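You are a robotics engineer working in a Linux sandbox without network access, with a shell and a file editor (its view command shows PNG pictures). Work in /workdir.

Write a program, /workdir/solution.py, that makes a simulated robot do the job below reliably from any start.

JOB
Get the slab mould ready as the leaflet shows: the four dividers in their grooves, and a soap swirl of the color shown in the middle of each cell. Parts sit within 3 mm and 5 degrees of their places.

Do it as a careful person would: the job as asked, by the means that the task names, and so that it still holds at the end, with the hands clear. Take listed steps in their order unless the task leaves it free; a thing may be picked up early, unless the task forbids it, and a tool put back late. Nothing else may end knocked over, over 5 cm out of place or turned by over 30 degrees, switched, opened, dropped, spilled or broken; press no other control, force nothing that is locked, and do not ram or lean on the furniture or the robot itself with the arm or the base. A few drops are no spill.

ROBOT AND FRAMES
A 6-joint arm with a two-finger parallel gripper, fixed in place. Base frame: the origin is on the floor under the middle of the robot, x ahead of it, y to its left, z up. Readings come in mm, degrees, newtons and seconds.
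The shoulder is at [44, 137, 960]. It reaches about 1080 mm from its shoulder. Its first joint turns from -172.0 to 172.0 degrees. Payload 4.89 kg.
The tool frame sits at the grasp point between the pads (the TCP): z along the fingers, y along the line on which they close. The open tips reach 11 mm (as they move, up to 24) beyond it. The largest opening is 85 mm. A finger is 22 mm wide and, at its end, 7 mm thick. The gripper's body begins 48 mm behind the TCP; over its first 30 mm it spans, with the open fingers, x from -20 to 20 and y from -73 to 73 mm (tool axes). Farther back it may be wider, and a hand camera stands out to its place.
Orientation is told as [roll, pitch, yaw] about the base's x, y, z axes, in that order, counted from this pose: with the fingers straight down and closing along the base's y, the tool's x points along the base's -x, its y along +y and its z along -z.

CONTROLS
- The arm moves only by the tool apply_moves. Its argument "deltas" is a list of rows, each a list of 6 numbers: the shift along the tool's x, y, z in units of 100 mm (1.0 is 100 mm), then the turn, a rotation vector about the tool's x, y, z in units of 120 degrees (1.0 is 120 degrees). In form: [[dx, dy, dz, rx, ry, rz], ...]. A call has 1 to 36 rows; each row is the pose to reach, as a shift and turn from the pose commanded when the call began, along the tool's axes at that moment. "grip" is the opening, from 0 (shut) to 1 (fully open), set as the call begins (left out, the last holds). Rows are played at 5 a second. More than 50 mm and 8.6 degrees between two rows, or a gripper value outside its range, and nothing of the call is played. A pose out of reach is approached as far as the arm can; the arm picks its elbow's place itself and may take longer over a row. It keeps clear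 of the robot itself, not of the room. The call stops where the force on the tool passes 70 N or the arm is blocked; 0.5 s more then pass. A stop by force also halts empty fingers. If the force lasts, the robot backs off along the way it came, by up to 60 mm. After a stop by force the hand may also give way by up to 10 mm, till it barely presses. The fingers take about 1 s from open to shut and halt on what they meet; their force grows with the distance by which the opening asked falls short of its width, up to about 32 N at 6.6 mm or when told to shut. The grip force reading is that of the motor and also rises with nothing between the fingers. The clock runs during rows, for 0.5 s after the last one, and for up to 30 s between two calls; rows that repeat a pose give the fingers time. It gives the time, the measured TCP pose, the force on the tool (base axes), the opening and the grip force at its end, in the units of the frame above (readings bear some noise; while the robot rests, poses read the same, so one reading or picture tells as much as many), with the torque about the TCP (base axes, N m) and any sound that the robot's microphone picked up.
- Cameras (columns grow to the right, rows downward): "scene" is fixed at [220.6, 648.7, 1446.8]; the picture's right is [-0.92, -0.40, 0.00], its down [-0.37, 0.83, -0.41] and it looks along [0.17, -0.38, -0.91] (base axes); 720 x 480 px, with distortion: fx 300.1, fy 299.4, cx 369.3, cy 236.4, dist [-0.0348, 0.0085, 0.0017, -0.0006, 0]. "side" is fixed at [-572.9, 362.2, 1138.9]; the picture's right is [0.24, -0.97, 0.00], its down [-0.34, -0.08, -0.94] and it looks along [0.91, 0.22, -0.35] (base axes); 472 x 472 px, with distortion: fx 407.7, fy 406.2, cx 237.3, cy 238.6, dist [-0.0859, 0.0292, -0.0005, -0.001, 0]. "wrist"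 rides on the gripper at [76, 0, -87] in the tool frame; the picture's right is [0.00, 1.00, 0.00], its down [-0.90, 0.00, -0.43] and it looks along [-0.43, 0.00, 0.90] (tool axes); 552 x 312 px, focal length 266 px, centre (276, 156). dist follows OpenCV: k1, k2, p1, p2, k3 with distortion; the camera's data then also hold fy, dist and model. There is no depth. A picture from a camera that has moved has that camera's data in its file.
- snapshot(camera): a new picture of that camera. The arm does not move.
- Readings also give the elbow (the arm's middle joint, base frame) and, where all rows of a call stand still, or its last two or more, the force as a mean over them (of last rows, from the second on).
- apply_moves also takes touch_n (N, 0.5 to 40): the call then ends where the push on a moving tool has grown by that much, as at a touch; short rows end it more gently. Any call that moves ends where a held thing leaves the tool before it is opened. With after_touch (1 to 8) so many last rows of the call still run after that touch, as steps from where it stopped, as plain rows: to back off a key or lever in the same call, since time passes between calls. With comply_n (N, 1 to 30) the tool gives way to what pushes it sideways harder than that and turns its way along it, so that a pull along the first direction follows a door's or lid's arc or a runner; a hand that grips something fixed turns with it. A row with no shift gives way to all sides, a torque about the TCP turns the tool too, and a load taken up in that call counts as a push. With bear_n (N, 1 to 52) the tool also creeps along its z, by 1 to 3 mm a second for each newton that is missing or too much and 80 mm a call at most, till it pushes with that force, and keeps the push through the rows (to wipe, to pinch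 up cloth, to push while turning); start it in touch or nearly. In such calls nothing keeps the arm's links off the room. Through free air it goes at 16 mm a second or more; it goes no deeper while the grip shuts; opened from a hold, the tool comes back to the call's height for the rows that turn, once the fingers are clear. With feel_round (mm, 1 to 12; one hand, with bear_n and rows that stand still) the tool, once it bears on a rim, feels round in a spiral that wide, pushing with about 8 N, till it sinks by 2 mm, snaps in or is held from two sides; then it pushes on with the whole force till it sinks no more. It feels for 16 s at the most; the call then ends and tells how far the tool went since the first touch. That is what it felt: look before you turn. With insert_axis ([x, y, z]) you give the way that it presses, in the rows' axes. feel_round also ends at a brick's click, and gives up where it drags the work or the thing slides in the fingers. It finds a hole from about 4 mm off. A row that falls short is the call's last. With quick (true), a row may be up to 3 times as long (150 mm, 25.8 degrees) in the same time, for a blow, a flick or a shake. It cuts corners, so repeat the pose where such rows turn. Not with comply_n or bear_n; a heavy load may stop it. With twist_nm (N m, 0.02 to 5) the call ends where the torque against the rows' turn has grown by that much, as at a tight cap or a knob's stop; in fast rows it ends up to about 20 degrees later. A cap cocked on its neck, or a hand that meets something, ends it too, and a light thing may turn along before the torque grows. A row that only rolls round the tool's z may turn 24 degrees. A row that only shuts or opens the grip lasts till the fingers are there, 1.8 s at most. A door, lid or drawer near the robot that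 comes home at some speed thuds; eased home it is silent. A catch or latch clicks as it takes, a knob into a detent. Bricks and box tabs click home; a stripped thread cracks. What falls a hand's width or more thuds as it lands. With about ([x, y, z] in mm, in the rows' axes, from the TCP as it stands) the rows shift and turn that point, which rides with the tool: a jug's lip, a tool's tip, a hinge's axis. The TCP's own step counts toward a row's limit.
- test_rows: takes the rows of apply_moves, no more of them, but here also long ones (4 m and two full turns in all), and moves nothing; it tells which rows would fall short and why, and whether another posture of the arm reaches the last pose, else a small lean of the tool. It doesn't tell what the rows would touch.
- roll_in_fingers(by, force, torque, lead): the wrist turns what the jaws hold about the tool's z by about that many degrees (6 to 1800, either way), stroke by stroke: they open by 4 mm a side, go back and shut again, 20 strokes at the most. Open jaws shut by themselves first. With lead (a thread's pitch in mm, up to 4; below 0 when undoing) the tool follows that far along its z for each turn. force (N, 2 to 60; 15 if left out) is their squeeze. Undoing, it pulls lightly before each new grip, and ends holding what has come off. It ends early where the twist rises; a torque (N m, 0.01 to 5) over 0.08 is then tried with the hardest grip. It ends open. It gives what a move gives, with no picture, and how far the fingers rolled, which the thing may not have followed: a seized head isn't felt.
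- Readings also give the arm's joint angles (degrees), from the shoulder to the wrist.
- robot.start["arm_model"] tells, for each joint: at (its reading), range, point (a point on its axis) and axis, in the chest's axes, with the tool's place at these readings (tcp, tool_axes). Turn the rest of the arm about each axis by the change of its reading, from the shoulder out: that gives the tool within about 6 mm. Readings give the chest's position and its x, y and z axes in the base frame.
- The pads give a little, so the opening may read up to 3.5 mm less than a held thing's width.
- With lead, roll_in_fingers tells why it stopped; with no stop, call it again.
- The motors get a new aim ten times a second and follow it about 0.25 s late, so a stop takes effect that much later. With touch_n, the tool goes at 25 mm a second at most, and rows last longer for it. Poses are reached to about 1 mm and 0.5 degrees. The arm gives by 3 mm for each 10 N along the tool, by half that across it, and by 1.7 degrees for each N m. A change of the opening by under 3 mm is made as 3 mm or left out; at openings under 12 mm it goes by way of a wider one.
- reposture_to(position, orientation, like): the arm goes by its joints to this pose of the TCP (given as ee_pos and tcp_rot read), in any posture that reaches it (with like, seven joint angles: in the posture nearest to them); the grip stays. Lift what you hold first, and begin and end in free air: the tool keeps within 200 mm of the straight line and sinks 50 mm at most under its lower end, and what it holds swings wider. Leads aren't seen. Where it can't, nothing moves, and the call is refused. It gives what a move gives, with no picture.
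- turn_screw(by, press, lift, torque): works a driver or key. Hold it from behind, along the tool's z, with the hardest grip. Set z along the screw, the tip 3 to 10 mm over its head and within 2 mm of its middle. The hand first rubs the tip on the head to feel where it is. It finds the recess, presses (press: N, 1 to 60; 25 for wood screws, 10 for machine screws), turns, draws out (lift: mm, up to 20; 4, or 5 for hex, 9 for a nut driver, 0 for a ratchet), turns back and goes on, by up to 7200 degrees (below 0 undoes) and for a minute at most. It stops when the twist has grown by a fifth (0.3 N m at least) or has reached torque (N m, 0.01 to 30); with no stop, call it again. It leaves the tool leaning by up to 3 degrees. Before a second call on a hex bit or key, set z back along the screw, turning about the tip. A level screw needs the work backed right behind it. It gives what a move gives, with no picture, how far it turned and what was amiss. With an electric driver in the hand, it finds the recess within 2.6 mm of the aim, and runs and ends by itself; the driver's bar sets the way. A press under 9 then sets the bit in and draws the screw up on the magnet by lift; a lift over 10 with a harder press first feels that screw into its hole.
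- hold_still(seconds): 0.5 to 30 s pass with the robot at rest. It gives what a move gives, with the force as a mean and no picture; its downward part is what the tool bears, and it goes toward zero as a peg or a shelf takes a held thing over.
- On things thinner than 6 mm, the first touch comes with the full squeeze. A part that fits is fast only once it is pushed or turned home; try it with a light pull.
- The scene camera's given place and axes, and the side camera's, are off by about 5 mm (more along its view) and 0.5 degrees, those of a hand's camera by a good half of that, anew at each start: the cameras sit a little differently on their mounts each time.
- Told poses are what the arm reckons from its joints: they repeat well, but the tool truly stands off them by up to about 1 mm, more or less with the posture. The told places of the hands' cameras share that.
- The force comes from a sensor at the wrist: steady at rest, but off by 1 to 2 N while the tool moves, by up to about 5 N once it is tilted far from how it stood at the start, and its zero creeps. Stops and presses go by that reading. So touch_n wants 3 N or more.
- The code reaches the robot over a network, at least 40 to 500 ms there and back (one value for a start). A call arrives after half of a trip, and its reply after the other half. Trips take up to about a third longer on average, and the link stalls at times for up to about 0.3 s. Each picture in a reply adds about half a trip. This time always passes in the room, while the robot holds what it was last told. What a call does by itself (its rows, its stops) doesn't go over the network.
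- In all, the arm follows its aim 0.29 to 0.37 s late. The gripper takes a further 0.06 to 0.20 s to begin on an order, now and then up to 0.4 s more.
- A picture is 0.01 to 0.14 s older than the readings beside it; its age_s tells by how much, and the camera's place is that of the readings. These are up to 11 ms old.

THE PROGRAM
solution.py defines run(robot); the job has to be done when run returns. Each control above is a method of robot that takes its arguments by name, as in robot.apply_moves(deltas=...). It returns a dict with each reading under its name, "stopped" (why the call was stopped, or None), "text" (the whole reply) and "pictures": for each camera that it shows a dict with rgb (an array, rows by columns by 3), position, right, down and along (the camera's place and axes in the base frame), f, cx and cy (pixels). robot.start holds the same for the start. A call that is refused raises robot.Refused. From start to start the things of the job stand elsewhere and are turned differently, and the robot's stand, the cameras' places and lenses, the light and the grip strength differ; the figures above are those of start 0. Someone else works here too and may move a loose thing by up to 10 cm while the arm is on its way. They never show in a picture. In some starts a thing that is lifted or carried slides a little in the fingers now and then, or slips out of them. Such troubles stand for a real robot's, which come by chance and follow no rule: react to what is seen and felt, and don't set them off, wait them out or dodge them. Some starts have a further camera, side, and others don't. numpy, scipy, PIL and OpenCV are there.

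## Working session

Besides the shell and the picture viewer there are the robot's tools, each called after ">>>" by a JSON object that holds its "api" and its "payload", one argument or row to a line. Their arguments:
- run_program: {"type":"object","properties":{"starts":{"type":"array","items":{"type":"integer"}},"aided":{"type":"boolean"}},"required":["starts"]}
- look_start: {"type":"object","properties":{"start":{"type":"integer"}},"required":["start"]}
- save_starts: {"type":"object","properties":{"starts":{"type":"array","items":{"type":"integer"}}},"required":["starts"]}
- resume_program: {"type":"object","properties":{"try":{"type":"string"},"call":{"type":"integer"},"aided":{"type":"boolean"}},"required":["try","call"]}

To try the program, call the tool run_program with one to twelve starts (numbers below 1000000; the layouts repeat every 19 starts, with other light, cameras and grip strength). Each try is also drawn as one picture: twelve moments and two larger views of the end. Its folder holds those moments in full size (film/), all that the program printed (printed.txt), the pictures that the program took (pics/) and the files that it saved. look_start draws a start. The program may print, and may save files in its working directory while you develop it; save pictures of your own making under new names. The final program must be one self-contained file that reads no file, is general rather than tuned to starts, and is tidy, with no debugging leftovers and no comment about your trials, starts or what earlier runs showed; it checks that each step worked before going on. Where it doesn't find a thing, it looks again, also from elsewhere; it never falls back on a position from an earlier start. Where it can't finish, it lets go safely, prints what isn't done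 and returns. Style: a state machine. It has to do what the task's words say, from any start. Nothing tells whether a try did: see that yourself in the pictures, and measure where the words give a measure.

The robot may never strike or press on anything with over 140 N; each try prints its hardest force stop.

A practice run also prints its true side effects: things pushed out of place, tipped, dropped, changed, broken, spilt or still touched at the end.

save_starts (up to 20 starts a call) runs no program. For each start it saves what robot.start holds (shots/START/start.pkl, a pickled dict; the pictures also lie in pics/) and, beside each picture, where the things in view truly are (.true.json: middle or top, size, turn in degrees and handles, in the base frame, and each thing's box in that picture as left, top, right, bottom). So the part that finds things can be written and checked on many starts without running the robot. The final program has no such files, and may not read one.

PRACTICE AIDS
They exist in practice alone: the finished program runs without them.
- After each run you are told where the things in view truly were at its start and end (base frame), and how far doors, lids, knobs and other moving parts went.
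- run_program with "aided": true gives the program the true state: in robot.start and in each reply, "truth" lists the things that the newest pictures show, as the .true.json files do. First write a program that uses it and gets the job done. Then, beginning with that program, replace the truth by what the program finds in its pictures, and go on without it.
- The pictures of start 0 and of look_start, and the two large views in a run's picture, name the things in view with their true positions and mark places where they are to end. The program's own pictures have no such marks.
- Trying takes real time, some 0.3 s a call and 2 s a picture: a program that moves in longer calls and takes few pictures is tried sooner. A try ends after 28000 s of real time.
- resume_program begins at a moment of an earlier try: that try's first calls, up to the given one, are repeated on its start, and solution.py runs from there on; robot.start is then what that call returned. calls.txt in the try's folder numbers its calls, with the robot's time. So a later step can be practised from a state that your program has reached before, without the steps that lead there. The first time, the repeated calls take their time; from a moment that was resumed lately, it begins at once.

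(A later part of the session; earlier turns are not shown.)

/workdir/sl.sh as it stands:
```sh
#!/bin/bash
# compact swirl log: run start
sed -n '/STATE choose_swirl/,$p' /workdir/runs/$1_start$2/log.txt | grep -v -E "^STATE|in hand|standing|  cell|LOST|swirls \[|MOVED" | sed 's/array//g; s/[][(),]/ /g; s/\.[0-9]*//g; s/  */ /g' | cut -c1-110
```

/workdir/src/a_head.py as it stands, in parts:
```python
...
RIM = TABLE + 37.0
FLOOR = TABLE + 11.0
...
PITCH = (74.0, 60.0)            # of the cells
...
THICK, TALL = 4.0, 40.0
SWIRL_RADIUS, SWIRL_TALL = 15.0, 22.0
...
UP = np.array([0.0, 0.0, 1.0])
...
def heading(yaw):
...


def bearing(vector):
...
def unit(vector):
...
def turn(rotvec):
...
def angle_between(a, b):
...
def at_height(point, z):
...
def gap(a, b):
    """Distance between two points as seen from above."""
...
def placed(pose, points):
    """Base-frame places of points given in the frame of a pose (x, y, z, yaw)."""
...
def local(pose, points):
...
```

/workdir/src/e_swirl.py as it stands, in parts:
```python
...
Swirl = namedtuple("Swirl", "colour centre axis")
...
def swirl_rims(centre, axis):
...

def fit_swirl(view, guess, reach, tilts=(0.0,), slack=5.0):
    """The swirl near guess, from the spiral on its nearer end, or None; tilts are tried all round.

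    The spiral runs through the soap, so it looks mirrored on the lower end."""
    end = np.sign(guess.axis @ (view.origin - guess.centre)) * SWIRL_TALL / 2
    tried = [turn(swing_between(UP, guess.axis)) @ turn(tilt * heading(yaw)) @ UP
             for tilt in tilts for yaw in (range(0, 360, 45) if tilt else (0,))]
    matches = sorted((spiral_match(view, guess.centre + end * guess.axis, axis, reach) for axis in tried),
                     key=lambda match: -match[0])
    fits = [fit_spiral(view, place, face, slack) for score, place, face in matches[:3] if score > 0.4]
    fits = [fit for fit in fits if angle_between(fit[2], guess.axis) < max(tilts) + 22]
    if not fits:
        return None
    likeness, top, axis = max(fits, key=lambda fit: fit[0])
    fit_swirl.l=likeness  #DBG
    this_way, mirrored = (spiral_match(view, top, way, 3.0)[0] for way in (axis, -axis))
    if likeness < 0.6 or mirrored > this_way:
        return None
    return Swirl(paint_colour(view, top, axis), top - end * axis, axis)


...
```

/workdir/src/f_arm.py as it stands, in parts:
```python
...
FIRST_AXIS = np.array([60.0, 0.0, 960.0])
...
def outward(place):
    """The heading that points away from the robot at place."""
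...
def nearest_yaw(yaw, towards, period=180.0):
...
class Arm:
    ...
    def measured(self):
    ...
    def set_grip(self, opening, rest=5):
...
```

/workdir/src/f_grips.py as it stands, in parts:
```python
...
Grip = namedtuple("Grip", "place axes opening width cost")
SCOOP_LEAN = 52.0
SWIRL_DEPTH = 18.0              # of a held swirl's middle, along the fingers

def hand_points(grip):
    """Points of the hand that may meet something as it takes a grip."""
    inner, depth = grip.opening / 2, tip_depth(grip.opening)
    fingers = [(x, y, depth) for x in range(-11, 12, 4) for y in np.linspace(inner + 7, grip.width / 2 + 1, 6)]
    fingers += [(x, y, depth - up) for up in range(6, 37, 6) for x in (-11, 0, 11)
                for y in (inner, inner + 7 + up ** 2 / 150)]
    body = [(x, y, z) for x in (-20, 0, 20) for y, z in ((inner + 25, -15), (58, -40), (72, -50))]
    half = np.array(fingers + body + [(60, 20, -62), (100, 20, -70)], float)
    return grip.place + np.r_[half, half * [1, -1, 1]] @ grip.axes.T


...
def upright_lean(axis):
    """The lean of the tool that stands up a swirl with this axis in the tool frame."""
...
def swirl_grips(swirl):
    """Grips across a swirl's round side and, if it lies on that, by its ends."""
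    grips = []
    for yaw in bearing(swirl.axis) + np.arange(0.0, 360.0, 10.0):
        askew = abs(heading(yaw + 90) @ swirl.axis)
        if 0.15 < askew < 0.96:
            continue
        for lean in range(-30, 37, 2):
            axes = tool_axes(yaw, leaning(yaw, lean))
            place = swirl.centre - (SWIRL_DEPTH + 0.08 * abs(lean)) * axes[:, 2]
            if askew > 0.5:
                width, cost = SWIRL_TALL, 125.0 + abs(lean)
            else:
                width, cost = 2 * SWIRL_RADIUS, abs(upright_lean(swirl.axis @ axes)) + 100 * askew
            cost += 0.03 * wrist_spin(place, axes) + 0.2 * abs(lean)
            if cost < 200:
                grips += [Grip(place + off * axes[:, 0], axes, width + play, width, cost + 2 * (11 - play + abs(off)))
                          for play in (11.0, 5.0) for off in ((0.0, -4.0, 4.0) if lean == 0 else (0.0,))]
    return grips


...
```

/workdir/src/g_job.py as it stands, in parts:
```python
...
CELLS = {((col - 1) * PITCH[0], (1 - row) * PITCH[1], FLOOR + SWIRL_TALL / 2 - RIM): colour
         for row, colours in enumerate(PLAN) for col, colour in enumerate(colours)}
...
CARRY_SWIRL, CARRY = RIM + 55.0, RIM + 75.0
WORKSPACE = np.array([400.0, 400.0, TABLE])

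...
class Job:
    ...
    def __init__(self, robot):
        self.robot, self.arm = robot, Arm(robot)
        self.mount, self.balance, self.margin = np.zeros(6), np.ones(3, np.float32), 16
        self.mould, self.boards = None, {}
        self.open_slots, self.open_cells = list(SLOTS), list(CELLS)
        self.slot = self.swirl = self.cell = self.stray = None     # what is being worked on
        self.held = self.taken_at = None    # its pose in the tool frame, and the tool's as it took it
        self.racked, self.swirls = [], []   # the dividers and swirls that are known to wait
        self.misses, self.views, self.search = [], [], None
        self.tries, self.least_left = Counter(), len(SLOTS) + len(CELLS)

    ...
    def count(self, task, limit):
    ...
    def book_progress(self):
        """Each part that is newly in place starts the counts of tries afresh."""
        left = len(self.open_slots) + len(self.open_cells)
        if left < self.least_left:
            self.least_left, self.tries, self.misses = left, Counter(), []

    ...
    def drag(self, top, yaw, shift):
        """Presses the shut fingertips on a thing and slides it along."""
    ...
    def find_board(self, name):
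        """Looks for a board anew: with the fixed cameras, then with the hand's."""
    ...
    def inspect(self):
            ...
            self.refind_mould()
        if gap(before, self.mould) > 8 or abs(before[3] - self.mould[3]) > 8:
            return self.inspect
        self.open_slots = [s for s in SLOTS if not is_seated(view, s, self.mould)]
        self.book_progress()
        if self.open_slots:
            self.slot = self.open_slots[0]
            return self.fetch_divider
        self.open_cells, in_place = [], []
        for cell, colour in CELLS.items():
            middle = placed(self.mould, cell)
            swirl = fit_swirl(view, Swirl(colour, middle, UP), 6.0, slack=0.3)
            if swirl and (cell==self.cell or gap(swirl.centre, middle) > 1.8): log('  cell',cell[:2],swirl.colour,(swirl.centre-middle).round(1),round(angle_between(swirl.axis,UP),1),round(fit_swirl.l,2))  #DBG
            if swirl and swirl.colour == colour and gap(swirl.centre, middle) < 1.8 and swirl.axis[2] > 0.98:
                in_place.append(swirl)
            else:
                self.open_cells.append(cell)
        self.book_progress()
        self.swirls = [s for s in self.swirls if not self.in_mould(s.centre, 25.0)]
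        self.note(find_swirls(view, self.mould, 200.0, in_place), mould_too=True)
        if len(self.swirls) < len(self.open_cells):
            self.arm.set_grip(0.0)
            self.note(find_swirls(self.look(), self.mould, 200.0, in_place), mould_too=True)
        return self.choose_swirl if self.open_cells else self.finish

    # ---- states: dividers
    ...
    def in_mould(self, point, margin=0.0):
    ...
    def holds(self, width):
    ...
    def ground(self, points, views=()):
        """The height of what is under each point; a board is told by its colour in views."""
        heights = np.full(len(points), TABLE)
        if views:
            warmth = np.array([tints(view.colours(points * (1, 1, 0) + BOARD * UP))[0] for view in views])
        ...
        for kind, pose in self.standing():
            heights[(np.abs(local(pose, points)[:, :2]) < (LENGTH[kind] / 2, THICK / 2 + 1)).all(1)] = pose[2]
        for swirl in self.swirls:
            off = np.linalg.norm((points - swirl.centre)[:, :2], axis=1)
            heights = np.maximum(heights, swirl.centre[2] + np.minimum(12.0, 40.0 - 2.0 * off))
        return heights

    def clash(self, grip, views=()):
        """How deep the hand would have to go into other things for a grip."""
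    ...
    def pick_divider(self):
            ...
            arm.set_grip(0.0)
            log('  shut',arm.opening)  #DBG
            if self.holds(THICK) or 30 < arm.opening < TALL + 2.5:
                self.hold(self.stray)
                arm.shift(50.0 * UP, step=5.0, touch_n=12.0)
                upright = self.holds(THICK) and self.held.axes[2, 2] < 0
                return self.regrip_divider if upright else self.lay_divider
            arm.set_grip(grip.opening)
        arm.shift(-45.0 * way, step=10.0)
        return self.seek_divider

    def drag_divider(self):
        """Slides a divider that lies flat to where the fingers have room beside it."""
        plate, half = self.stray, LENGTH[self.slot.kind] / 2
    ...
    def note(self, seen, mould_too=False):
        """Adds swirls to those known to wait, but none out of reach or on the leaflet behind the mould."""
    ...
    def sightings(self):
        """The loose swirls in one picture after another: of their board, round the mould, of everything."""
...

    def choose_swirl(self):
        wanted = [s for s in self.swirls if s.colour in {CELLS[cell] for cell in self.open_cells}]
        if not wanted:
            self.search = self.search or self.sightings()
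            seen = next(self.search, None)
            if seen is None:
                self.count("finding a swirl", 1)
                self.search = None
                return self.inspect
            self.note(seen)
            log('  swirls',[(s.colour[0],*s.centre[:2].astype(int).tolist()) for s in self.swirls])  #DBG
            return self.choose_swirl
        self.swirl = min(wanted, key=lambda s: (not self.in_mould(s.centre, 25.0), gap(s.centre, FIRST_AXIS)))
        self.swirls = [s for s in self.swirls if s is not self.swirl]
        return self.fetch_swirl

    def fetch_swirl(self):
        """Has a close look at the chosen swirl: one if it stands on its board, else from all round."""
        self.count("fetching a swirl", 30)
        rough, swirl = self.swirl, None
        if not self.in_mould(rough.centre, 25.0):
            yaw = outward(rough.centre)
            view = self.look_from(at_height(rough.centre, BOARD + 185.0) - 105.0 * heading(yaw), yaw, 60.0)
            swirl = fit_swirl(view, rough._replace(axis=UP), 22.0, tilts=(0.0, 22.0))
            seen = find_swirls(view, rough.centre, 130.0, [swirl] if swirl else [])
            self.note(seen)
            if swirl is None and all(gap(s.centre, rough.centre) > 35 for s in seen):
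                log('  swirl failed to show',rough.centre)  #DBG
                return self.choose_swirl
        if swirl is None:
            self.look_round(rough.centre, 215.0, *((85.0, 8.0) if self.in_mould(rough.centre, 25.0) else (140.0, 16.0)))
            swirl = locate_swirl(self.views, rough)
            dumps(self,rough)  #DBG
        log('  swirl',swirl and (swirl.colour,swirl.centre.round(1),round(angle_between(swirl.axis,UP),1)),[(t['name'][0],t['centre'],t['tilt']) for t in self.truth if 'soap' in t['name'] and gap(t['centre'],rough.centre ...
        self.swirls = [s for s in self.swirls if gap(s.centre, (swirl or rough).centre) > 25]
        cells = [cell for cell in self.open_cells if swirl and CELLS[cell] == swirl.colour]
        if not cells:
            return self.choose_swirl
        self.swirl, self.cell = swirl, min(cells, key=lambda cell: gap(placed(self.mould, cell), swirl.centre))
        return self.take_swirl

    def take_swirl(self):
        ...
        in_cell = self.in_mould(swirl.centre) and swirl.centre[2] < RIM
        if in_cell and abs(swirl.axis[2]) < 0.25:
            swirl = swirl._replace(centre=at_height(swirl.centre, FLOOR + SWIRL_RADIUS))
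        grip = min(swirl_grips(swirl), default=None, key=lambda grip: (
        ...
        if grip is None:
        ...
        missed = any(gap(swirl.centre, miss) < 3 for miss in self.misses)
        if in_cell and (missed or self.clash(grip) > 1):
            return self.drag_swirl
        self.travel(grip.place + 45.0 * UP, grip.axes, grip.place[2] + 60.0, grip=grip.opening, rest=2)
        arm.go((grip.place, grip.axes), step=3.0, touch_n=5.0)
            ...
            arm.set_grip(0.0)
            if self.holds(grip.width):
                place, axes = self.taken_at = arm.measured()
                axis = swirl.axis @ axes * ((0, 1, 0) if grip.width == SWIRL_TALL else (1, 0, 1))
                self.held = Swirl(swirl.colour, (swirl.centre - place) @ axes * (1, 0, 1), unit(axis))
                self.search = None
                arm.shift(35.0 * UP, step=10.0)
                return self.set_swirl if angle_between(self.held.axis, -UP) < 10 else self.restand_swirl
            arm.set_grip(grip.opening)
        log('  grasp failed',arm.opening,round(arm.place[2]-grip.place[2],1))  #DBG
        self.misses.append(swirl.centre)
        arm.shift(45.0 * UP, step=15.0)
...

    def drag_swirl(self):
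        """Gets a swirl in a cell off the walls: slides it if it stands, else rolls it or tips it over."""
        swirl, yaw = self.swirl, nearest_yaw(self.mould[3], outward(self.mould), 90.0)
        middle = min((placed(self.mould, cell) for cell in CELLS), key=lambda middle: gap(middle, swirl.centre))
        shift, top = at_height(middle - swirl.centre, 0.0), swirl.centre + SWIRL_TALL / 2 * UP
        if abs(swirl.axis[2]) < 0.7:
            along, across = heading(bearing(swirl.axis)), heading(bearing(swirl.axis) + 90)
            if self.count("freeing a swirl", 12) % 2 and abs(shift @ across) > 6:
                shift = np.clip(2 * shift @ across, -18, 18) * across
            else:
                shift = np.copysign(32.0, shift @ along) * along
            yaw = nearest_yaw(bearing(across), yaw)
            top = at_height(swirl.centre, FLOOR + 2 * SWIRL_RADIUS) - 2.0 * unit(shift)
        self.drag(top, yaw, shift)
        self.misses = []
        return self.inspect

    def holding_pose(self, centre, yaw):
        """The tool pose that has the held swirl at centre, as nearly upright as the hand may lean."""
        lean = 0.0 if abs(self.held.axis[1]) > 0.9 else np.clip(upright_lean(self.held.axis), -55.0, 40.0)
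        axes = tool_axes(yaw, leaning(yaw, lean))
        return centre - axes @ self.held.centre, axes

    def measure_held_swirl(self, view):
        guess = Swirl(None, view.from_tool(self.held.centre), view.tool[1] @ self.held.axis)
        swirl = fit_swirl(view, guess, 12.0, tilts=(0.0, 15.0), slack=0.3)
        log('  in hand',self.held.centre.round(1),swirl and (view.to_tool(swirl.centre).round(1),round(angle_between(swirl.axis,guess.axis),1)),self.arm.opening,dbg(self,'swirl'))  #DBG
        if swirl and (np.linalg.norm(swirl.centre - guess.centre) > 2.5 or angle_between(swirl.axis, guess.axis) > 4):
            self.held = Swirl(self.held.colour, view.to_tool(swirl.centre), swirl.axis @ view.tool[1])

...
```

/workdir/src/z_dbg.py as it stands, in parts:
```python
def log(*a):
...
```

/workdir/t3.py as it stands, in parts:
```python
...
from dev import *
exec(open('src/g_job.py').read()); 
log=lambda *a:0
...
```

```bash
cd /workdir && python3 - <<'EOF'
import re
def sub(f,a,b,n=1):
    t=open(f).read(); assert t.count(a)>=1,(f,a); assert n!=1 or t.count(a)==1,(f,a,t.count(a)); open(f,'w').write(t.replace(a,b))
G='src/g_job.py'; F='src/f_grips.py'; E='src/e_swirl.py'
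sub(F,'''    fingers += [(x, y, depth - up) for up in range(6, 37, 6) for x in (-11, 0, 11)
                for y in (inner, inner + 7 + up ** 2 / 150)]''','''    fingers += [(x, inner + y, depth - up) for up in range(5, 42, 6) for x in (-11, 0, 11)
                for y in (0.0, 7.0, 10.5, FINGER_THICK)]''')
sub(F,'''SCOOP_LEAN = 52.0
''','''FINGER_THICK = 13.5             # from 5 mm over its tip
SCOOP_LEAN = 52.0
''')
sub(F,"for play in (11.0, 5.0) for off","for play in (11.0, 7.0, 4.5) for off")
sub(G,'''        self.racked, self.swirls = [], []   # the dividers and swirls that are known to wait
        self.misses, self.views, self.search = [], [], None
''','''        self.racked, self.swirls = [], []   # the dividers and swirls that are known to wait
        self.settled, self.visited, self.misses, self.views, self.search = [], [], [], [], None
''')
sub(G,"self.least_left, self.tries, self.misses = left, Counter(), []","self.least_left, self.tries, self.visited, self.misses = left, Counter(), [], []")
sub(G,"self.open_cells, in_place = [], []","self.open_cells, self.settled = [], []")
sub(G,"in_place.append(swirl)","self.settled.append(swirl)")
sub(G,"200.0, in_place)","200.0, self.settled)",2)
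sub(G,"        for swirl in self.swirls:\n            off =","        for swirl in self.swirls + self.settled:\n            off =")
sub(G,"np.minimum(12.0, 40.0 - 2.0 * off))","np.minimum(12.0, 60.0 - 3.3 * off))")
sub(G,'''        self.swirl = min(wanted, key=lambda s: (not self.in_mould(s.centre, 25.0), gap(s.centre, FIRST_AXIS)))
        self.swirls = [s for s in self.swirls if s is not self.swirl]
        return self.fetch_swirl
''','''        strays = [s for s in wanted if self.in_mould(s.centre, 25.0)]
        if strays:
            # A swirl that is in place has to come out again if a stray is wedged in beside it.
            crowded = [s for s in self.settled if any(gap(s.centre, stray.centre) < 36 for stray in strays)]
            self.swirl = min(strays + crowded, key=lambda s: sum(
                s.colour == seen.colour and gap(s.centre, seen.centre) < 25 for seen in self.visited))
        else:
            colour = CELLS[self.free_cells({s.colour for s in wanted})[0]]
            self.swirl = min((s for s in wanted if s.colour == colour), key=lambda s: gap(s.centre, self.mould))
        self.visited.append(self.swirl)
        self.swirls, self.settled = ([s for s in swirls if s is not self.swirl] for swirls in (self.swirls, self.settled))
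        return self.fetch_swirl

    def free_cells(self, colours):
        """The empty cells for these colours, the farthest first: no swirl is then carried over another."""
        cells = [cell for cell in self.open_cells if CELLS[cell] in colours
                 and not any(gap(placed(self.mould, cell), s.centre) < 36 for s in self.swirls)]
        return sorted(cells, key=lambda cell: -gap(placed(self.mould, cell), self.boards["swirls"]))
''')
sub(G,'''        cells = [cell for cell in self.open_cells if swirl and CELLS[cell] == swirl.colour]
        if not cells:
            return self.choose_swirl
        self.swirl, self.cell = swirl, min(cells, key=lambda cell: gap(placed(self.mould, cell), swirl.centre))
        return self.take_swirl
''','''        self.cell = next(iter(self.free_cells([swirl.colour] if swirl else [])), None)
        if swirl is None or not (self.cell or self.in_mould(swirl.centre, 25.0)):
            return self.choose_swirl
        self.swirl = swirl
        return self.take_swirl
''')
sub(G,"swirl = fit_swirl(view, rough._replace(axis=UP), 22.0, tilts=(0.0, 22.0))","swirl = fit_swirl(view, rough._replace(axis=UP), 22.0, tilts=(0.0, 22.0), least=0.82)")
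sub(E,"def fit_swirl(view, guess, reach, tilts=(0.0,), slack=5.0):","def fit_swirl(view, guess, reach, tilts=(0.0,), slack=5.0, least=0.6):")
sub(E,"if likeness < 0.6 or mirrored","if likeness < least or mirrored")
sub(G,'''        if in_cell and (missed or self.clash(grip) > 1):
            return self.drag_swirl
''','''        if in_cell and (missed or self.clash(grip) > 1 and swirl.centre[2] < FLOOR + 20):
            return self.drag_swirl
''')
sub(G,'''            if self.holds(grip.width):
                place, axes = self.taken_at = arm.measured()
                axis = swirl.axis @ axes * ((0, 1, 0) if grip.width == SWIRL_TALL else (1, 0, 1))
                self.held = Swirl(swirl.colour, (swirl.centre - place) @ axes * (1, 0, 1), unit(axis))
                self.search = None
                arm.shift(35.0 * UP, step=10.0)
                return self.set_swirl if angle_between(self.held.axis, -UP) < 10 else self.restand_swirl
            arm.set_grip(grip.opening)
        log('  grasp failed',arm.opening,round(arm.place[2]-grip.place[2],1))  #DBG
''','''            log('  shut',arm.opening)  #DBG
            if 15 < arm.opening < grip.opening - 1:
                place, axes = self.taken_at = arm.measured()
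                squarely = grip.width == 2 * SWIRL_RADIUS and self.holds(grip.width)
                axis = unit(swirl.axis @ axes * (1, 0, 1)) if squarely else np.array([0.0, 1.0, 0.0])
                self.held = Swirl(swirl.colour, (swirl.centre - place) @ axes * (1, 0, 1), axis)
                self.search = None
                arm.shift(35.0 * UP, step=10.0)
                return self.set_swirl if self.cell and angle_between(axis, -UP) < 10 else self.restand_swirl
            arm.set_grip(grip.opening)
        log('  grasp failed',arm.opening,round(arm.place[2]-grip.place[2],1))  #DBG
''')
a=open(G).read()
i=a.index('    def drag_swirl(self):'); j=a.index('    def holding_pose(')
a=a[:i]+'''    def drag_swirl(self):
        """Makes room round a swirl in a cell: slides it if it stands, else rolls it or tips it over."""
        swirl, yaw = self.swirl, nearest_yaw(self.mould[3] + 90, outward(self.mould))
        tries = self.count("freeing a swirl", 16)
        cell = min((np.r_[placed(self.mould, cell), self.mould[3]] for cell in CELLS),
                   key=lambda cell: gap(cell, swirl.centre))
        goal, room = np.zeros(3), np.subtract(PITCH, THICK) / 2
        for other in (local(cell, s.centre)[:2] for s in self.swirls + self.settled):
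            if (np.abs(other) < room).all():
                # Two in a cell: one goes into a corner, the other to the middle of the far side.
                cornered = (np.abs(other) > room - SWIRL_RADIUS - 5).all()
                goal[:2] = np.sign(local(cell, swirl.centre)[:2] - other) * (2.0 if cornered else 20.0, 13.0)
        shift, top = at_height(placed(cell, goal) - swirl.centre, 0.0), swirl.centre + SWIRL_TALL / 2 * UP
        if abs(swirl.axis[2]) < 0.7:
            along, across = heading(bearing(swirl.axis)), heading(bearing(swirl.axis) + 90)
            yaw, top = nearest_yaw(bearing(across), yaw), at_height(swirl.centre, FLOOR + 2 * SWIRL_RADIUS)
            if tries % 2 and abs(shift @ across) > 4:
                shift = np.clip(2 * shift @ across, -18, 18) * across
            else:
                shift = np.copysign(32.0, shift @ along) * along
                top = top + 3.0 * unit(shift)
        room -= np.abs(turn(UP * (yaw - cell[3]))[:2, :2]) @ (11.0, FINGER_THICK) + 1.0
        start, end = (placed(cell, np.clip(local(cell, point), np.r_[-room, 0], np.r_[room, TALL]))
                      for point in (top, top + shift))
        self.drag(start, yaw, end - start)
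        self.misses = []
        return self.inspect

'''+a[j:]
open(G,'w').write(a)
sub(G,"np.clip(upright_lean(self.held.axis), -55.0, 40.0)","np.clip(upright_lean(self.held.axis), -60.0, 40.0)")
EOF
grep -n "boards\[\"swirls\"\]\|\"swirls\" not in" src/g_job.py
```

```text
608:        if "swirls" not in self.boards:
610:        board = self.boards["swirls"]
649:        return sorted(cells, key=lambda cell: -gap(placed(self.mould, cell), self.boards["swirls"]))
773:        spots = placed(self.boards["swirls"], [(x, y, 14.0) for x in range(-75, 76, 25) for y in range(-90, 91, 30)])
```

```bash
cd /workdir && cat > ed.py <<'EOF'
G='/workdir/src/g_job.py'; F='/workdir/src/f_grips.py'; E='/workdir/src/e_swirl.py'; D='/workdir/src/d_divider.py'; S='/workdir/src/d_stray.py'; A='/workdir/src/f_arm.py'; H='/workdir/src/a_head.py'; B='/workdir/src/b_view.py'; C='/workdir/src/c_mould.py'
def sub(f,a,b,n=1):
    t=open(f).read(); assert t.count(a)==n,(f,a,t.count(a)); open(f,'w').write(t.replace(a,b))
def between(f,a,b,new):
    t=open(f).read(); i=t.index(a); j=t.index(b,i); open(f,'w').write(t[:i]+new+t[j:])
EOF
python3 - <<'EOF'
from ed import *
sub(G,'''        if "swirls" not in self.boards:
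            self.find_board("swirls")
        board = self.boards["swirls"]
        for centre''','''        board = self.boards["swirls"]
        for centre''')
between(G,"    def choose_swirl(self):","    def free_cells(",'''    def choose_swirl(self):
        """Picks the next swirl: strays in the mould in turn, else one for the farthest empty cell."""
        if not self.open_cells:
            return self.finish
        if "swirls" not in self.boards:
            self.find_board("swirls")
        strays = [s for s in self.swirls if self.in_mould(s.centre, 25.0)]
        cells = self.free_cells({s.colour for s in self.swirls})
        if strays:
            # A swirl that is in place has to come out again if a stray is wedged in beside it.
            crowded = [s for s in self.settled if any(gap(s.centre, stray.centre) < 36 for stray in strays)]
            self.swirl = min(strays + crowded, key=lambda s: sum(
                s.colour == seen.colour and gap(s.centre, seen.centre) < 25 for seen in self.visited))
        elif cells:
            self.swirl = min((s for s in self.swirls if s.colour == CELLS[cells[0]]),
                             key=lambda s: gap(s.centre, self.mould))
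        else:
            return self.seek_swirls
        self.visited.append(self.swirl)
        self.swirls = [s for s in self.swirls if s is not self.swirl]
        self.settled = [s for s in self.settled if s is not self.swirl]
        return self.fetch_swirl

    def seek_swirls(self):
        self.search = self.search or self.sightings()
        seen = next(self.search, None)
        if seen is None:
            self.count("finding a swirl", 1)
            self.search = None
            return self.inspect
        self.note(seen)
        log('  swirls',[(s.colour[0],*s.centre[:2].astype(int).tolist()) for s in self.swirls])  #DBG
        return self.choose_swirl

''')
sub(G,"        return self.choose_swirl if self.open_cells else self.finish\n","        return self.choose_swirl\n")
sub(G,'''        self.cell = next(iter(self.free_cells([swirl.colour] if swirl else [])), None)
        if swirl is None or not (self.cell or self.in_mould(swirl.centre, 25.0)):
            return self.choose_swirl
        self.swirl = swirl
        return self.take_swirl
''','''        if swirl is None or any(gap(swirl.centre, s.centre) < 5 and swirl.centre[2] < RIM for s in self.settled):
            return self.choose_swirl
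        cells = self.free_cells([swirl.colour])
        self.swirl, self.cell = swirl, cells[0] if cells else None
        for cell in cells:
            if self.is_in_place(swirl, cell):
                self.open_cells.remove(cell)
                return self.choose_swirl
        return self.take_swirl if cells or self.in_mould(swirl.centre, 25.0) else self.choose_swirl

    def is_in_place(self, swirl, cell):
        off = swirl.centre - placed(self.mould, cell)
        return swirl.colour == CELLS[cell] and np.hypot(*off[:2]) < 1.8 and abs(off[2]) < 6 and swirl.axis[2] > 0.98

    def cell_mates(self):
        """The pose of the cell that the chosen swirl is in, and where other swirls are in that cell."""
        cell = min((np.r_[placed(self.mould, cell), self.mould[3]] for cell in CELLS),
                   key=lambda cell: gap(cell, self.swirl.centre))
        places = [local(cell, s.centre)[:2] for s in self.swirls + self.settled]
        return cell, [place for place in places if (np.abs(place) < CELL_HALF).all()]
''')
sub(G,"if swirl and swirl.colour == colour and gap(swirl.centre, middle) < 1.8 and swirl.axis[2] > 0.98:","if swirl and self.is_in_place(swirl, cell):")
sub(G,"        if in_cell and abs(swirl.axis[2]) < 0.25:\n","        if in_cell and abs(swirl.axis[2]) < 0.25 and swirl.centre[2] < FLOOR + SWIRL_RADIUS + 4:\n")
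sub(G,"(missed or self.clash(grip) > 1 and swirl.centre[2] < FLOOR + 20)","(missed or (self.clash(grip) > 1 and not self.cell_mates()[1]))")
between(G,"        cell = min((np.r_[placed(self.mould, cell), self.mould[3]] for cell in CELLS),\n                   key=lambda cell: gap(cell, swirl.centre))","        start, end = (placed(cell",'''        (cell, mates), goal = self.cell_mates(), np.zeros(3)
        for mate in mates:
            # Of two in a cell, one goes into a corner and then the other to the middle of the far side.
            cornered = (np.abs(mate) > CELL_HALF - SWIRL_RADIUS - 5).all()
            goal[:2] = np.sign(local(cell, swirl.centre)[:2] - mate) * (2.0 if cornered else 20.0, 13.0)
        shift = at_height(placed(cell, goal) - swirl.centre, 0.0)
        top = at_height(swirl.centre, swirl_rims(swirl.centre, swirl.axis)[:, 2].max())
        if abs(swirl.axis[2]) < 0.7:
            along, across = heading(bearing(swirl.axis)), heading(bearing(swirl.axis) + 90)
            yaw = nearest_yaw(bearing(across), yaw)
            if tries % 2 and abs(shift @ across) > 4:
                shift = np.clip(2 * shift @ across, -18, 18) * across
            else:
                shift = np.copysign(32.0, shift @ along) * along
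                top += 3.0 * unit(shift)
        room = CELL_HALF - 1.0 - np.abs(turn(UP * (yaw - cell[3]))[:2, :2]) @ (11.0, FINGER_THICK)
''')
sub(G,"WORKSPACE = np.array","CELL_HALF = np.subtract(PITCH, THICK) / 2\nWORKSPACE = np.array")
sub(G,"np.minimum(12.0, 60.0 - 3.3 * off))","np.minimum(12.0, 60.0 - 3.5 * off))")
sub(F,"((0.0, -4.0, 4.0) if lean == 0","((0.0, -2.0, 2.0, -4.0, 4.0) if lean == 0")
EOF
./build.sh; cat x_sw.py >> solution.py
```

```text
1939 solution.py
```

>>> {"api": "run_program", "payload": {
  "starts": [9,4,2],
  "aided": true
}}

```text
start 9: the program ran to its end; ended at 1784 s after 700 calls; force stops 0; side effects: none; picture: runs/018_start9/film.png
truly, at the start (base frame, mm): slab mould middle [304.0, 583.0, 758.0], turned 3.0 degrees; long divider middle [33.0, 520.0, 766.0], turned 98.0 degrees; short divider middle [-66.0, 506.0, 766.0], turned 98.0 degrees; long divider middle [82.0, 527.0, 766.0], turned 98.0 degrees; short divider middle [-17.0, 513.0, 766.0], turned 98.0 degrees; red soap swirl middle [590.0, 454.0, 757.0], turned -75.0 degrees; yellow soap swirl middle [570.0, 518.0, 757.0], turned -28.0 degrees; green soap swirl middle [549.0, 598.0, 757.0], turned 19.0 degrees; yellow soap swirl middle [640.0, 538.0, 757.0], turned 66.0 degrees; green soap swirl middle [619.0, 617.0, 757.0], turned 113.0 degrees; red soap swirl middle [657.0, 465.0, 757.0], turned 160.0 degrees; green soap swirl middle [700.0, 633.0, 757.0], turned 84.0 degrees; red soap swirl middle [737.0, 495.0, 757.0], turned -160.0 degrees; yellow soap swirl middle [705.0, 561.0, 757.0], turned -59.0 degrees; divider board middle [8.0, 517.0, 749.0], turned 8.0 degrees
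truly, at the end (base frame, mm): slab mould middle [613.0, 646.0, 758.0], turned 4.0 degrees; long divider middle [313.0, 552.0, 760.0], turned 4.0 degrees; short divider middle [271.0, 579.0, 760.0], turned 101.0 degrees; long divider middle [568.0, 677.0, 769.0], turned -10.0 degrees; short divider middle [343.0, 584.0, 760.0], turned 105.0 degrees; red soap swirl middle [515.0, 710.0, 762.0], turned 150.0 degrees; yellow soap swirl middle [526.0, 632.0, 762.0], turned 146.0 degrees; green soap swirl middle [536.0, 584.0, 762.0], turned -7.0 degrees; yellow soap swirl middle [578.0, 712.0, 762.0], turned -167.0 degrees; green soap swirl middle [594.0, 635.0, 762.0], turned 107.0 degrees; red soap swirl middle [599.0, 578.0, 762.0], turned -23.0 degrees; green soap swirl middle [654.0, 711.0, 762.0], turned -175.0 degrees; red soap swirl middle [254.0, 513.0, 755.0], turned -91.0 degrees; yellow soap swirl middle [965.0, 573.0, 757.0], turned -54.0 degrees; divider board middle [8.0, 517.0, 749.0], turned 8.0 degrees; slab mould leaflet middle [456.0, 896.0, 873.0], turned 1.0 degrees
  grasp failed 41.2 0.1
  swirl failed to show [701.4 634.1 756.6]
Not finished, as standing a swirl up failed 12 times. Still to be put in: 0 dividers, and swirls ['red', 'green', 'yellow'].

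start 4: the program ran to its end; ended at 1471 s after 635 calls; force stops 0; side effects: none; picture: runs/018_start4/film.png
truly, at the start (base frame, mm): slab mould middle [360.0, 646.0, 758.0], turned -82.0 degrees; long divider middle [48.0, 572.0, 766.0], turned 84.0 degrees; short divider middle [-52.0, 582.0, 766.0], turned 84.0 degrees; long divider middle [97.0, 567.0, 766.0], turned 84.0 degrees; short divider middle [-2.0, 577.0, 766.0], turned 84.0 degrees; red soap swirl middle [564.0, 546.0, 757.0], turned -82.0 degrees; yellow soap swirl middle [553.0, 612.0, 757.0], turned -35.0 degrees; green soap swirl middle [543.0, 694.0, 757.0], turned 12.0 degrees; yellow soap swirl middle [625.0, 622.0, 757.0], turned 59.0 degrees; green soap swirl middle [615.0, 703.0, 757.0], turned 106.0 degrees; red soap swirl middle [632.0, 548.0, 757.0], turned 153.0 degrees; green soap swirl middle [730.0, 704.0, 755.0], turned 116.0 degrees; red soap swirl middle [699.0, 558.0, 757.0], turned -113.0 degrees; yellow soap swirl middle [702.0, 614.0, 757.0], turned -14.0 degrees; divider board middle [23.0, 574.0, 749.0], turned -6.0 degrees
truly, at the end (base frame, mm): slab mould middle [360.0, 646.0, 758.0], turned -82.0 degrees; long divider middle [330.0, 642.0, 771.0], turned 98.0 degrees; short divider middle [355.0, 682.0, 771.0], turned 8.0 degrees; long divider middle [390.0, 651.0, 771.0], turned 98.0 degrees; short divider middle [366.0, 609.0, 771.0], turned 8.0 degrees; red soap swirl middle [292.0, 659.0, 766.0], turned -172.0 degrees; yellow soap swirl middle [553.0, 612.0, 757.0], turned -35.0 degrees; green soap swirl middle [290.0, 711.0, 762.0], turned -95.0 degrees; yellow soap swirl middle [625.0, 622.0, 757.0], turned 59.0 degrees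; green soap swirl middle [615.0, 703.0, 757.0], turned 106.0 degrees; red soap swirl middle [632.0, 548.0, 757.0], turned 153.0 degrees; green soap swirl middle [730.0, 704.0, 755.0], turned 116.0 degrees; red soap swirl middle [699.0, 558.0, 757.0], turned -113.0 degrees; yellow soap swirl middle [702.0, 614.0, 757.0], turned -14.0 degrees; divider board middle [23.0, 574.0, 749.0], turned -6.0 degrees; slab mould leaflet middle [463.0, 995.0, 873.0], turned -5.0 degrees
  grasp failed 41.6 27.7
  grasp failed 40.7 17.3
  grasp failed 40.7 25.7
  grasp failed 40.7 16.9
  grasp failed 40.7 26.0
  grasp failed 41.2 17.3
  grasp failed 41.6 25.3
  grasp failed 41.2 17.2
  grasp failed 40.7 25.1
  grasp failed 41.2 26.2
  grasp failed 41.2 16.9
  grasp failed 41.2 17.3
  grasp failed 41.2 26.2
  grasp failed 40.7 26.2
  grasp failed 41.2 17.1
  grasp failed 40.7 26.0
  grasp failed 40.7 16.7
  grasp failed 41.2 17.2
  grasp failed 40.7 17.1
  grasp failed 40.7 17.0
  grasp failed 41.6 16.9
  grasp failed 41.2 27.1
  grasp failed 41.2 25.7
  grasp failed 40.7 17.1
  grasp failed 40.7 16.9
  grasp failed 40.7 16.7
  grasp failed 40.7 16.8
  grasp failed 41.2 25.8
Not finished, as fetching a swirl failed 30 times. Still to be put in: 0 dividers, and swirls ['red', 'yellow', 'green', 'yellow', 'green', 'red', 'red', 'yellow'].

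start 2: the program ran to its end; ended at 934 s after 455 calls; force stops 0; side effects: none; picture: runs/018_start2/film.png
truly, at the start (base frame, mm): slab mould middle [367.0, 693.0, 758.0], turned 0.0 degrees; long divider middle [85.0, 590.0, 766.0], turned 82.0 degrees; short divider middle [-14.0, 604.0, 766.0], turned 82.0 degrees; long divider middle [135.0, 583.0, 766.0], turned 82.0 degrees; short divider middle [36.0, 597.0, 766.0], turned 82.0 degrees; red soap swirl middle [562.0, 581.0, 757.0], turned 78.0 degrees; yellow soap swirl middle [571.0, 635.0, 757.0], turned -42.0 degrees; green soap swirl middle [570.0, 718.0, 757.0], turned 5.0 degrees; yellow soap swirl middle [643.0, 637.0, 757.0], turned 52.0 degrees; green soap swirl middle [642.0, 719.0, 757.0], turned 99.0 degrees; red soap swirl middle [642.0, 562.0, 757.0], turned 146.0 degrees; green soap swirl middle [728.0, 714.0, 757.0], turned -136.0 degrees; red soap swirl middle [710.0, 564.0, 757.0], turned -120.0 degrees; yellow soap swirl middle [733.0, 640.0, 757.0], turned -81.0 degrees; divider board middle [61.0, 593.0, 749.0], turned -8.0 degrees
truly, at the end (base frame, mm): slab mould middle [617.0, 752.0, 758.0], turned 44.0 degrees; long divider middle [366.0, 663.0, 760.0], turned 1.0 degrees; short divider middle [328.0, 692.0, 760.0], turned 92.0 degrees; long divider middle [597.0, 774.0, 771.0], turned 44.0 degrees; short divider middle [402.0, 694.0, 760.0], turned 92.0 degrees; red soap swirl middle [509.0, 743.0, 762.0], turned -145.0 degrees; yellow soap swirl middle [551.0, 700.0, 762.0], turned 83.0 degrees; green soap swirl middle [589.0, 652.0, 762.0], turned 122.0 degrees; yellow soap swirl middle [557.0, 787.0, 762.0], turned -97.0 degrees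; green soap swirl middle [593.0, 741.0, 762.0], turned 112.0 degrees; red soap swirl middle [313.0, 641.0, 755.0], turned -83.0 degrees; green soap swirl middle [968.0, 806.0, 757.0], turned -108.0 degrees; red soap swirl middle [1011.0, 643.0, 757.0], turned -104.0 degrees; yellow soap swirl middle [1008.0, 731.0, 757.0], turned -60.0 degrees; divider board middle [61.0, 593.0, 749.0], turned -8.0 degrees; slab mould leaflet middle [399.0, 1058.0, 873.0], turned -11.0 degrees
Not finished, as standing a swirl up failed 12 times. Still to be put in: 0 dividers, and swirls ['green', 'red', 'green', 'red', 'yellow'].
```

```bash
cd /workdir && grep -n -E "travel stopped|MOULD MOVED" runs/018_start2/log.txt | head; grep -n -m1 -B28 -A12 -E "travel stopped|MOULD MOVED" runs/018_start2/log.txt | cut -c1-200
```

```text
148:  MOULD MOVED [366.4 693.6 776.7   0.3] [365.4 693.4 776.7   0.3]
165:  MOULD MOVED [366.3 693.3 776.8   0.4] [365.6 694.1 776.9   0.4]
166:  MOULD MOVED [366.3 693.3 776.8   0.4] [365.9 692.  778.3   0.3]
167:  MOULD MOVED [366.3 693.3 776.8   0.4] [365.3 694.8 776.5   0.4]
245:  travel stopped None [602.3 573.4 831.7] [599.2 577.2 832. ]
120-STATE fetch_swirl 427.6
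121-  swirl ('yellow', array([643.9, 637.5, 755.8]), 0.4) [('y', [643.0, 637.0, 757.0], 0)]
122-STATE take_swirl 430.4
123-  grip [643.9 637.5 773.8] [ 0.   0.   0.  38.8] 41.0 1 0.0
124-  shut 30.0
125-STATE set_swirl 441.9
126-DROP 3 [ 42. -46.]
127-STATE lose_swirl 448.1
128-  LOST swirl [408.7 647.4 831.9]
129-STATE inspect 449.6
130-STATE choose_swirl 451.1
131-STATE fetch_swirl 451.1
132-  swirl ('yellow', array([417. , 646.2, 767.5]), 92.6) [('y', [419.0, 646.0, 766.0], 90)]
133-STATE take_swirl 466.4
134-  grip [417.  646.2 784. ] [  0.    0.    0.  181.1] 41.0 96 29.3
135-STATE drag_swirl 466.4
136-  drag [420.  646.2 783. ] [  0.1 -18.    0. ] -2.9
137-STATE inspect 481.2
138-STATE choose_swirl 482.9
139-STATE fetch_swirl 482.9
140-  swirl ('yellow', array([417.4, 636.2, 768.2]), 90.7) [('y', [419.0, 636.0, 766.0], 90)]
141-STATE take_swirl 498.2
142-  grip [423.4 636.  784.5] [ 0.7 18.   0.  -2.3] 34.5 127 27.1
143-STATE drag_swirl 498.2
144-  drag [420.6 636.1 783.3] [31.8 -1.3  0. ] -2.9
145-STATE inspect 513.7
146-STATE choose_swirl 516.3
147-STATE fetch_swirl 516.3
148:  MOULD MOVED [366.4 693.6 776.7   0.3] [365.4 693.4 776.7   0.3]
149-  swirl ('yellow', array([434.7, 636.4, 761.4]), 179.2) [('y', [435.0, 636.0, 762.0], 180)]
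150-STATE take_swirl 532.5
151-  grip [441.  625.9 778.3] [ 30.9  18.4   0.  120.8] 37.0 163 20.5
152-STATE drag_swirl 532.5
153-  drag [434.7 636.4 772.6] [ 6.1 -2.4  0. ] -0.2
154-STATE inspect 548.0
155-STATE choose_swirl 549.7
156-STATE fetch_swirl 549.7
157-  swirl ('yellow', array([441.2, 634.9, 761.5]), 179.2) [('y', [441.0, 634.0, 762.0], 180)]
158-STATE take_swirl 565.2
159-  grip [441.2 634.9 779.5] [ 0.   0.   0.  60.7] 37.0 190 0.0
160-  shut 30.0
```

View /workdir/runs/018_start2/film.png

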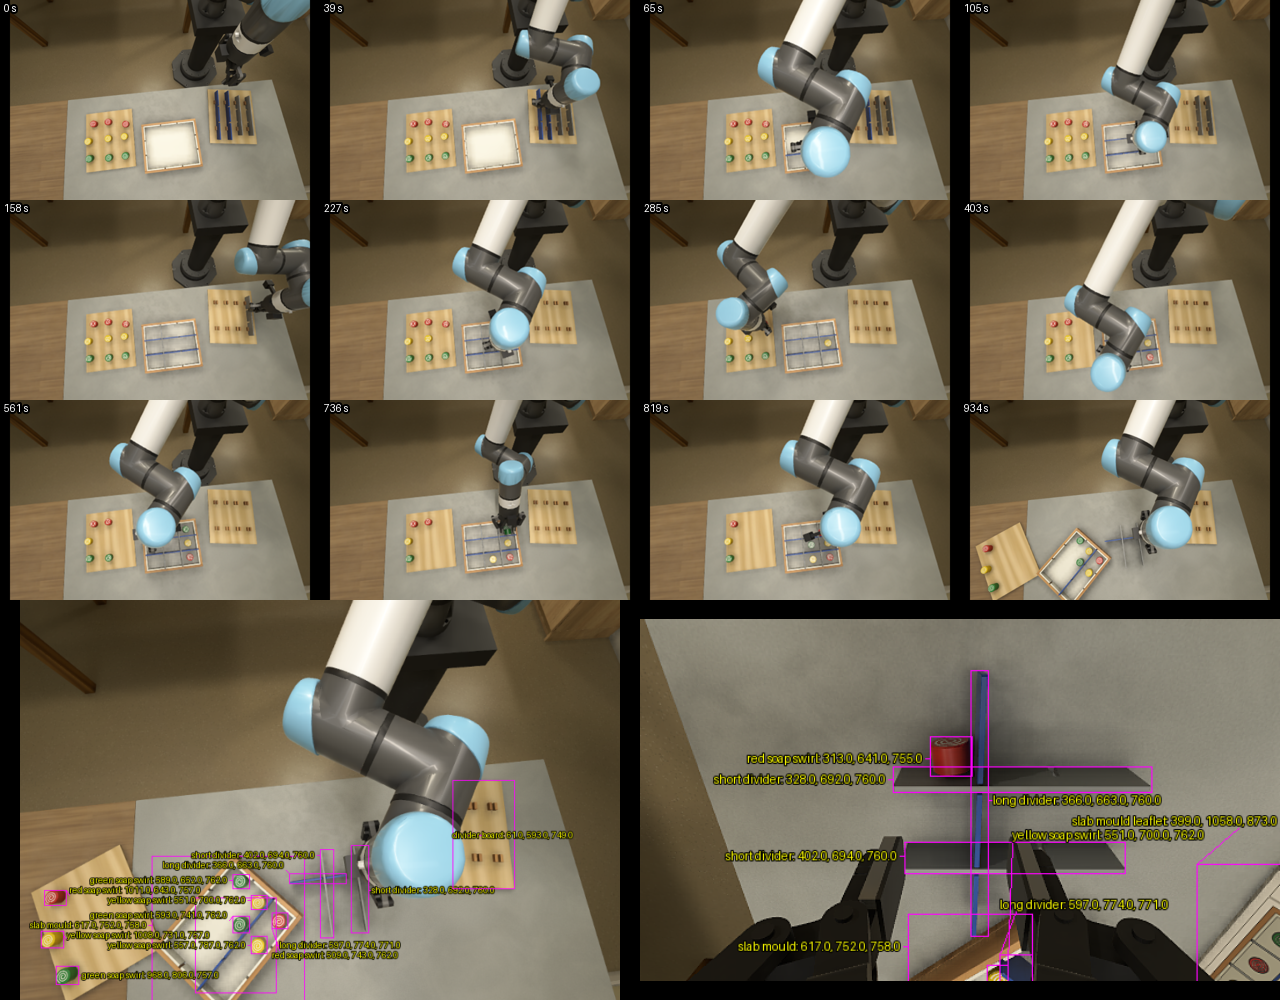

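```bash
cd /workdir && sed -n 225,262p runs/018_start2/log.txt | cut -c1-200; echo; grep -n -m1 -B22 -A6 -E "travel stopped" runs/018_start9/log.txt | cut -c1-200; echo; ./sl.sh 018 4 | head -40
```

```text
STATE lose_swirl 811.9
  LOST swirl [327.1 641.8 832. ]
STATE inspect 813.4
STATE choose_swirl 814.8
STATE fetch_swirl 814.8
  swirl ('yellow', array([292.5, 694.1, 760.9]), 0.9) [('g', [293.0, 633.0, 762.0], 0), ('r', [315.0, 646.0, 785.0], 75)]
STATE choose_swirl 830.3
STATE fetch_swirl 830.3
  swirl ('red', array([315.7, 645.7, 784.4]), 77.3) [('g', [293.0, 633.0, 762.0], 0), ('r', [315.0, 646.0, 785.0], 75)]
STATE take_swirl 843.9
  grip [315.7 645.7 802.4] [0.  0.  0.  2.6] 41.0 79 11.0
  shut 33.6
STATE restand_swirl 864.3
  restand [574. 547. 760.] [ 0.   0.   0.  36.6]
  lowered [-1.8  1.  52.1] 33.1
STATE restand_swirl 869.8
  restand [624. 547. 760.] [ 0.   0.   0.  34.4]
  lowered [-0. -0. 51.] 33.6
STATE restand_swirl 873.9
  restand [599. 577. 760.] [ 0.   0.   0.  37.2]
  travel stopped None [602.3 573.4 831.7] [599.2 577.2 832. ]
  lowered [ 0.   0.  49.3] 33.6
STATE restand_swirl 878.0
  restand [574. 607. 760.] [ 0.   0.   0.  40.1]
  lowered [ 0.   0.  47.2] 33.6
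STATE restand_swirl 882.2
  restand [649. 577. 760.] [ 0.   0.   0.  35.1]
  lowered [ 0.   0.  49.7] 33.1
STATE restand_swirl 886.5
  restand [624. 607. 760.] [ 0.   0.   0.  37.8]
  lowered [ 0.   0.  47.3] 33.6
STATE restand_swirl 890.7
  restand [599. 637. 760.] [ 0.   0.   0.  40.6]
  lowered [ 0.   0.  44.5] 33.1
STATE restand_swirl 895.2
  restand [574. 667. 760.] [ 0.   0.   0.  43.3]
  lowered [ 0.   0.  48.7] 33.6
STATE restand_swirl 899.3

398-  restand [572.3 486.6 760. ] [ 0.   0.   0.  32.7]
399-  lowered [ 0.   0.  48.7] 33.7
400-STATE restand_swirl 1707.9
401-  restand [604.2 464.1 760. ] [ 0.   0.   0.  29.7]
402-  lowered [ 0.   0.  49.4] 34.4
403-STATE restand_swirl 1713.1
404-  restand [636.1 441.6 760. ] [ 0.   0.   0.  26.9]
405-  lowered [-0.  -0.  50.2] 35.3
406-STATE restand_swirl 1718.3
407-  restand [556.8 544.6 760. ] [ 0.   0.   0.  37.2]
408-  lowered [ 0.  0. 47.] 34.0
409-STATE restand_swirl 1724.3
410-  restand [588.7 522.1 760. ] [ 0.   0.   0.  34.3]
411-  lowered [ 0.   0.  46.7] 34.0
412-STATE restand_swirl 1729.8
413-  restand [620.6 499.6 760. ] [ 0.   0.   0.  31.5]
414-  lowered [ 0.   0.  46.7] 34.0
415-STATE restand_swirl 1735.1
416-  restand [652.5 477.  760. ] [ 0.   0.   0.  28.7]
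417-  lowered [ 0.   0.  46.8] 35.3
418-STATE restand_swirl 1740.5
419-  restand [541.3 602.5 760. ] [ 0.   0.   0.  41.4]
420:  travel stopped None [546.3 600.8 830.6] [541.5 602.7 832. ]
421-  lowered [ 0.   0.  48.1] 38.3
422-STATE restand_swirl 1746.7
423-  restand [684.4 454.5 760. ] [ 0.   0.   0.  26.1]
424-  travel stopped None [683.9 459.2 829.9] [684.7 454.7 832. ]
425-  lowered [ 0.  0. 50.] 35.3
426-STATE restand_swirl 1752.9

 swirl 'green' 543 694 756 0 'g' 543 694 757 0 
 grip 543 694 774 0 0 0 47 41 1 0
 shut 30
DROP 0 -57 21 
 swirl 'green' 368 703 767 93 'g' 367 704 766 90 
 grip 368 703 784 0 0 0 10 41 95 29
 drag 366 703 783 -2 17 0 -1
 swirl 'green' 368 709 766 94 'g' 367 710 766 90 
 grip 368 709 784 0 0 0 8 41 96 29
 drag 365 709 782 -25 -4 0 -1
 swirl 'green' 341 708 761 179 'g' 341 708 762 180 
 grip 337 708 780 -2 -13 0 -9 34 184 31
 drag 341 708 772 9 11 0 0
 swirl 'green' 348 716 761 179 'g' 347 716 762 180 
 grip 348 716 779 0 0 0 14 34 195 0
 shut 30
 restand 562 515 760 25 54 0 -24 
 lowered 0 0 19 30
 restand 584 548 760 24 54 0 -23 
 lowered 0 0 20 30
 restand 612 520 760 27 53 0 -26 
 lowered 0 0 20 30
 restand 634 553 760 49 33 0 -55 
 lowered 0 0 25 30
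 restand 662 526 760 51 31 0 -58 
 lowered -0 0 3 30
 swirl 'green' 665 518 762 79 'g' 665 518 761 90 
 grip 659 529 779 -31 -16 0 -62 41 54 0
 shut 29
 restand 544 694 760 30 31 0 -43 
 lowered 0 0 0 29
 swirl 'green' 546 694 756 0 'g' 545 694 757 0 
 grip 546 694 774 0 0 0 49 41 0 0
 shut 30
 lowered -0 0 -0 30
 swirl 'red' 563 547 756 0 'r' 562 547 757 0 
 grip 563 547 774 0 0 0 43 41 1 0
 shut 30
DROP 1 -33 -68 
 swirl 'red' 290 661 767 80 'r' 290 660 766 90 
```

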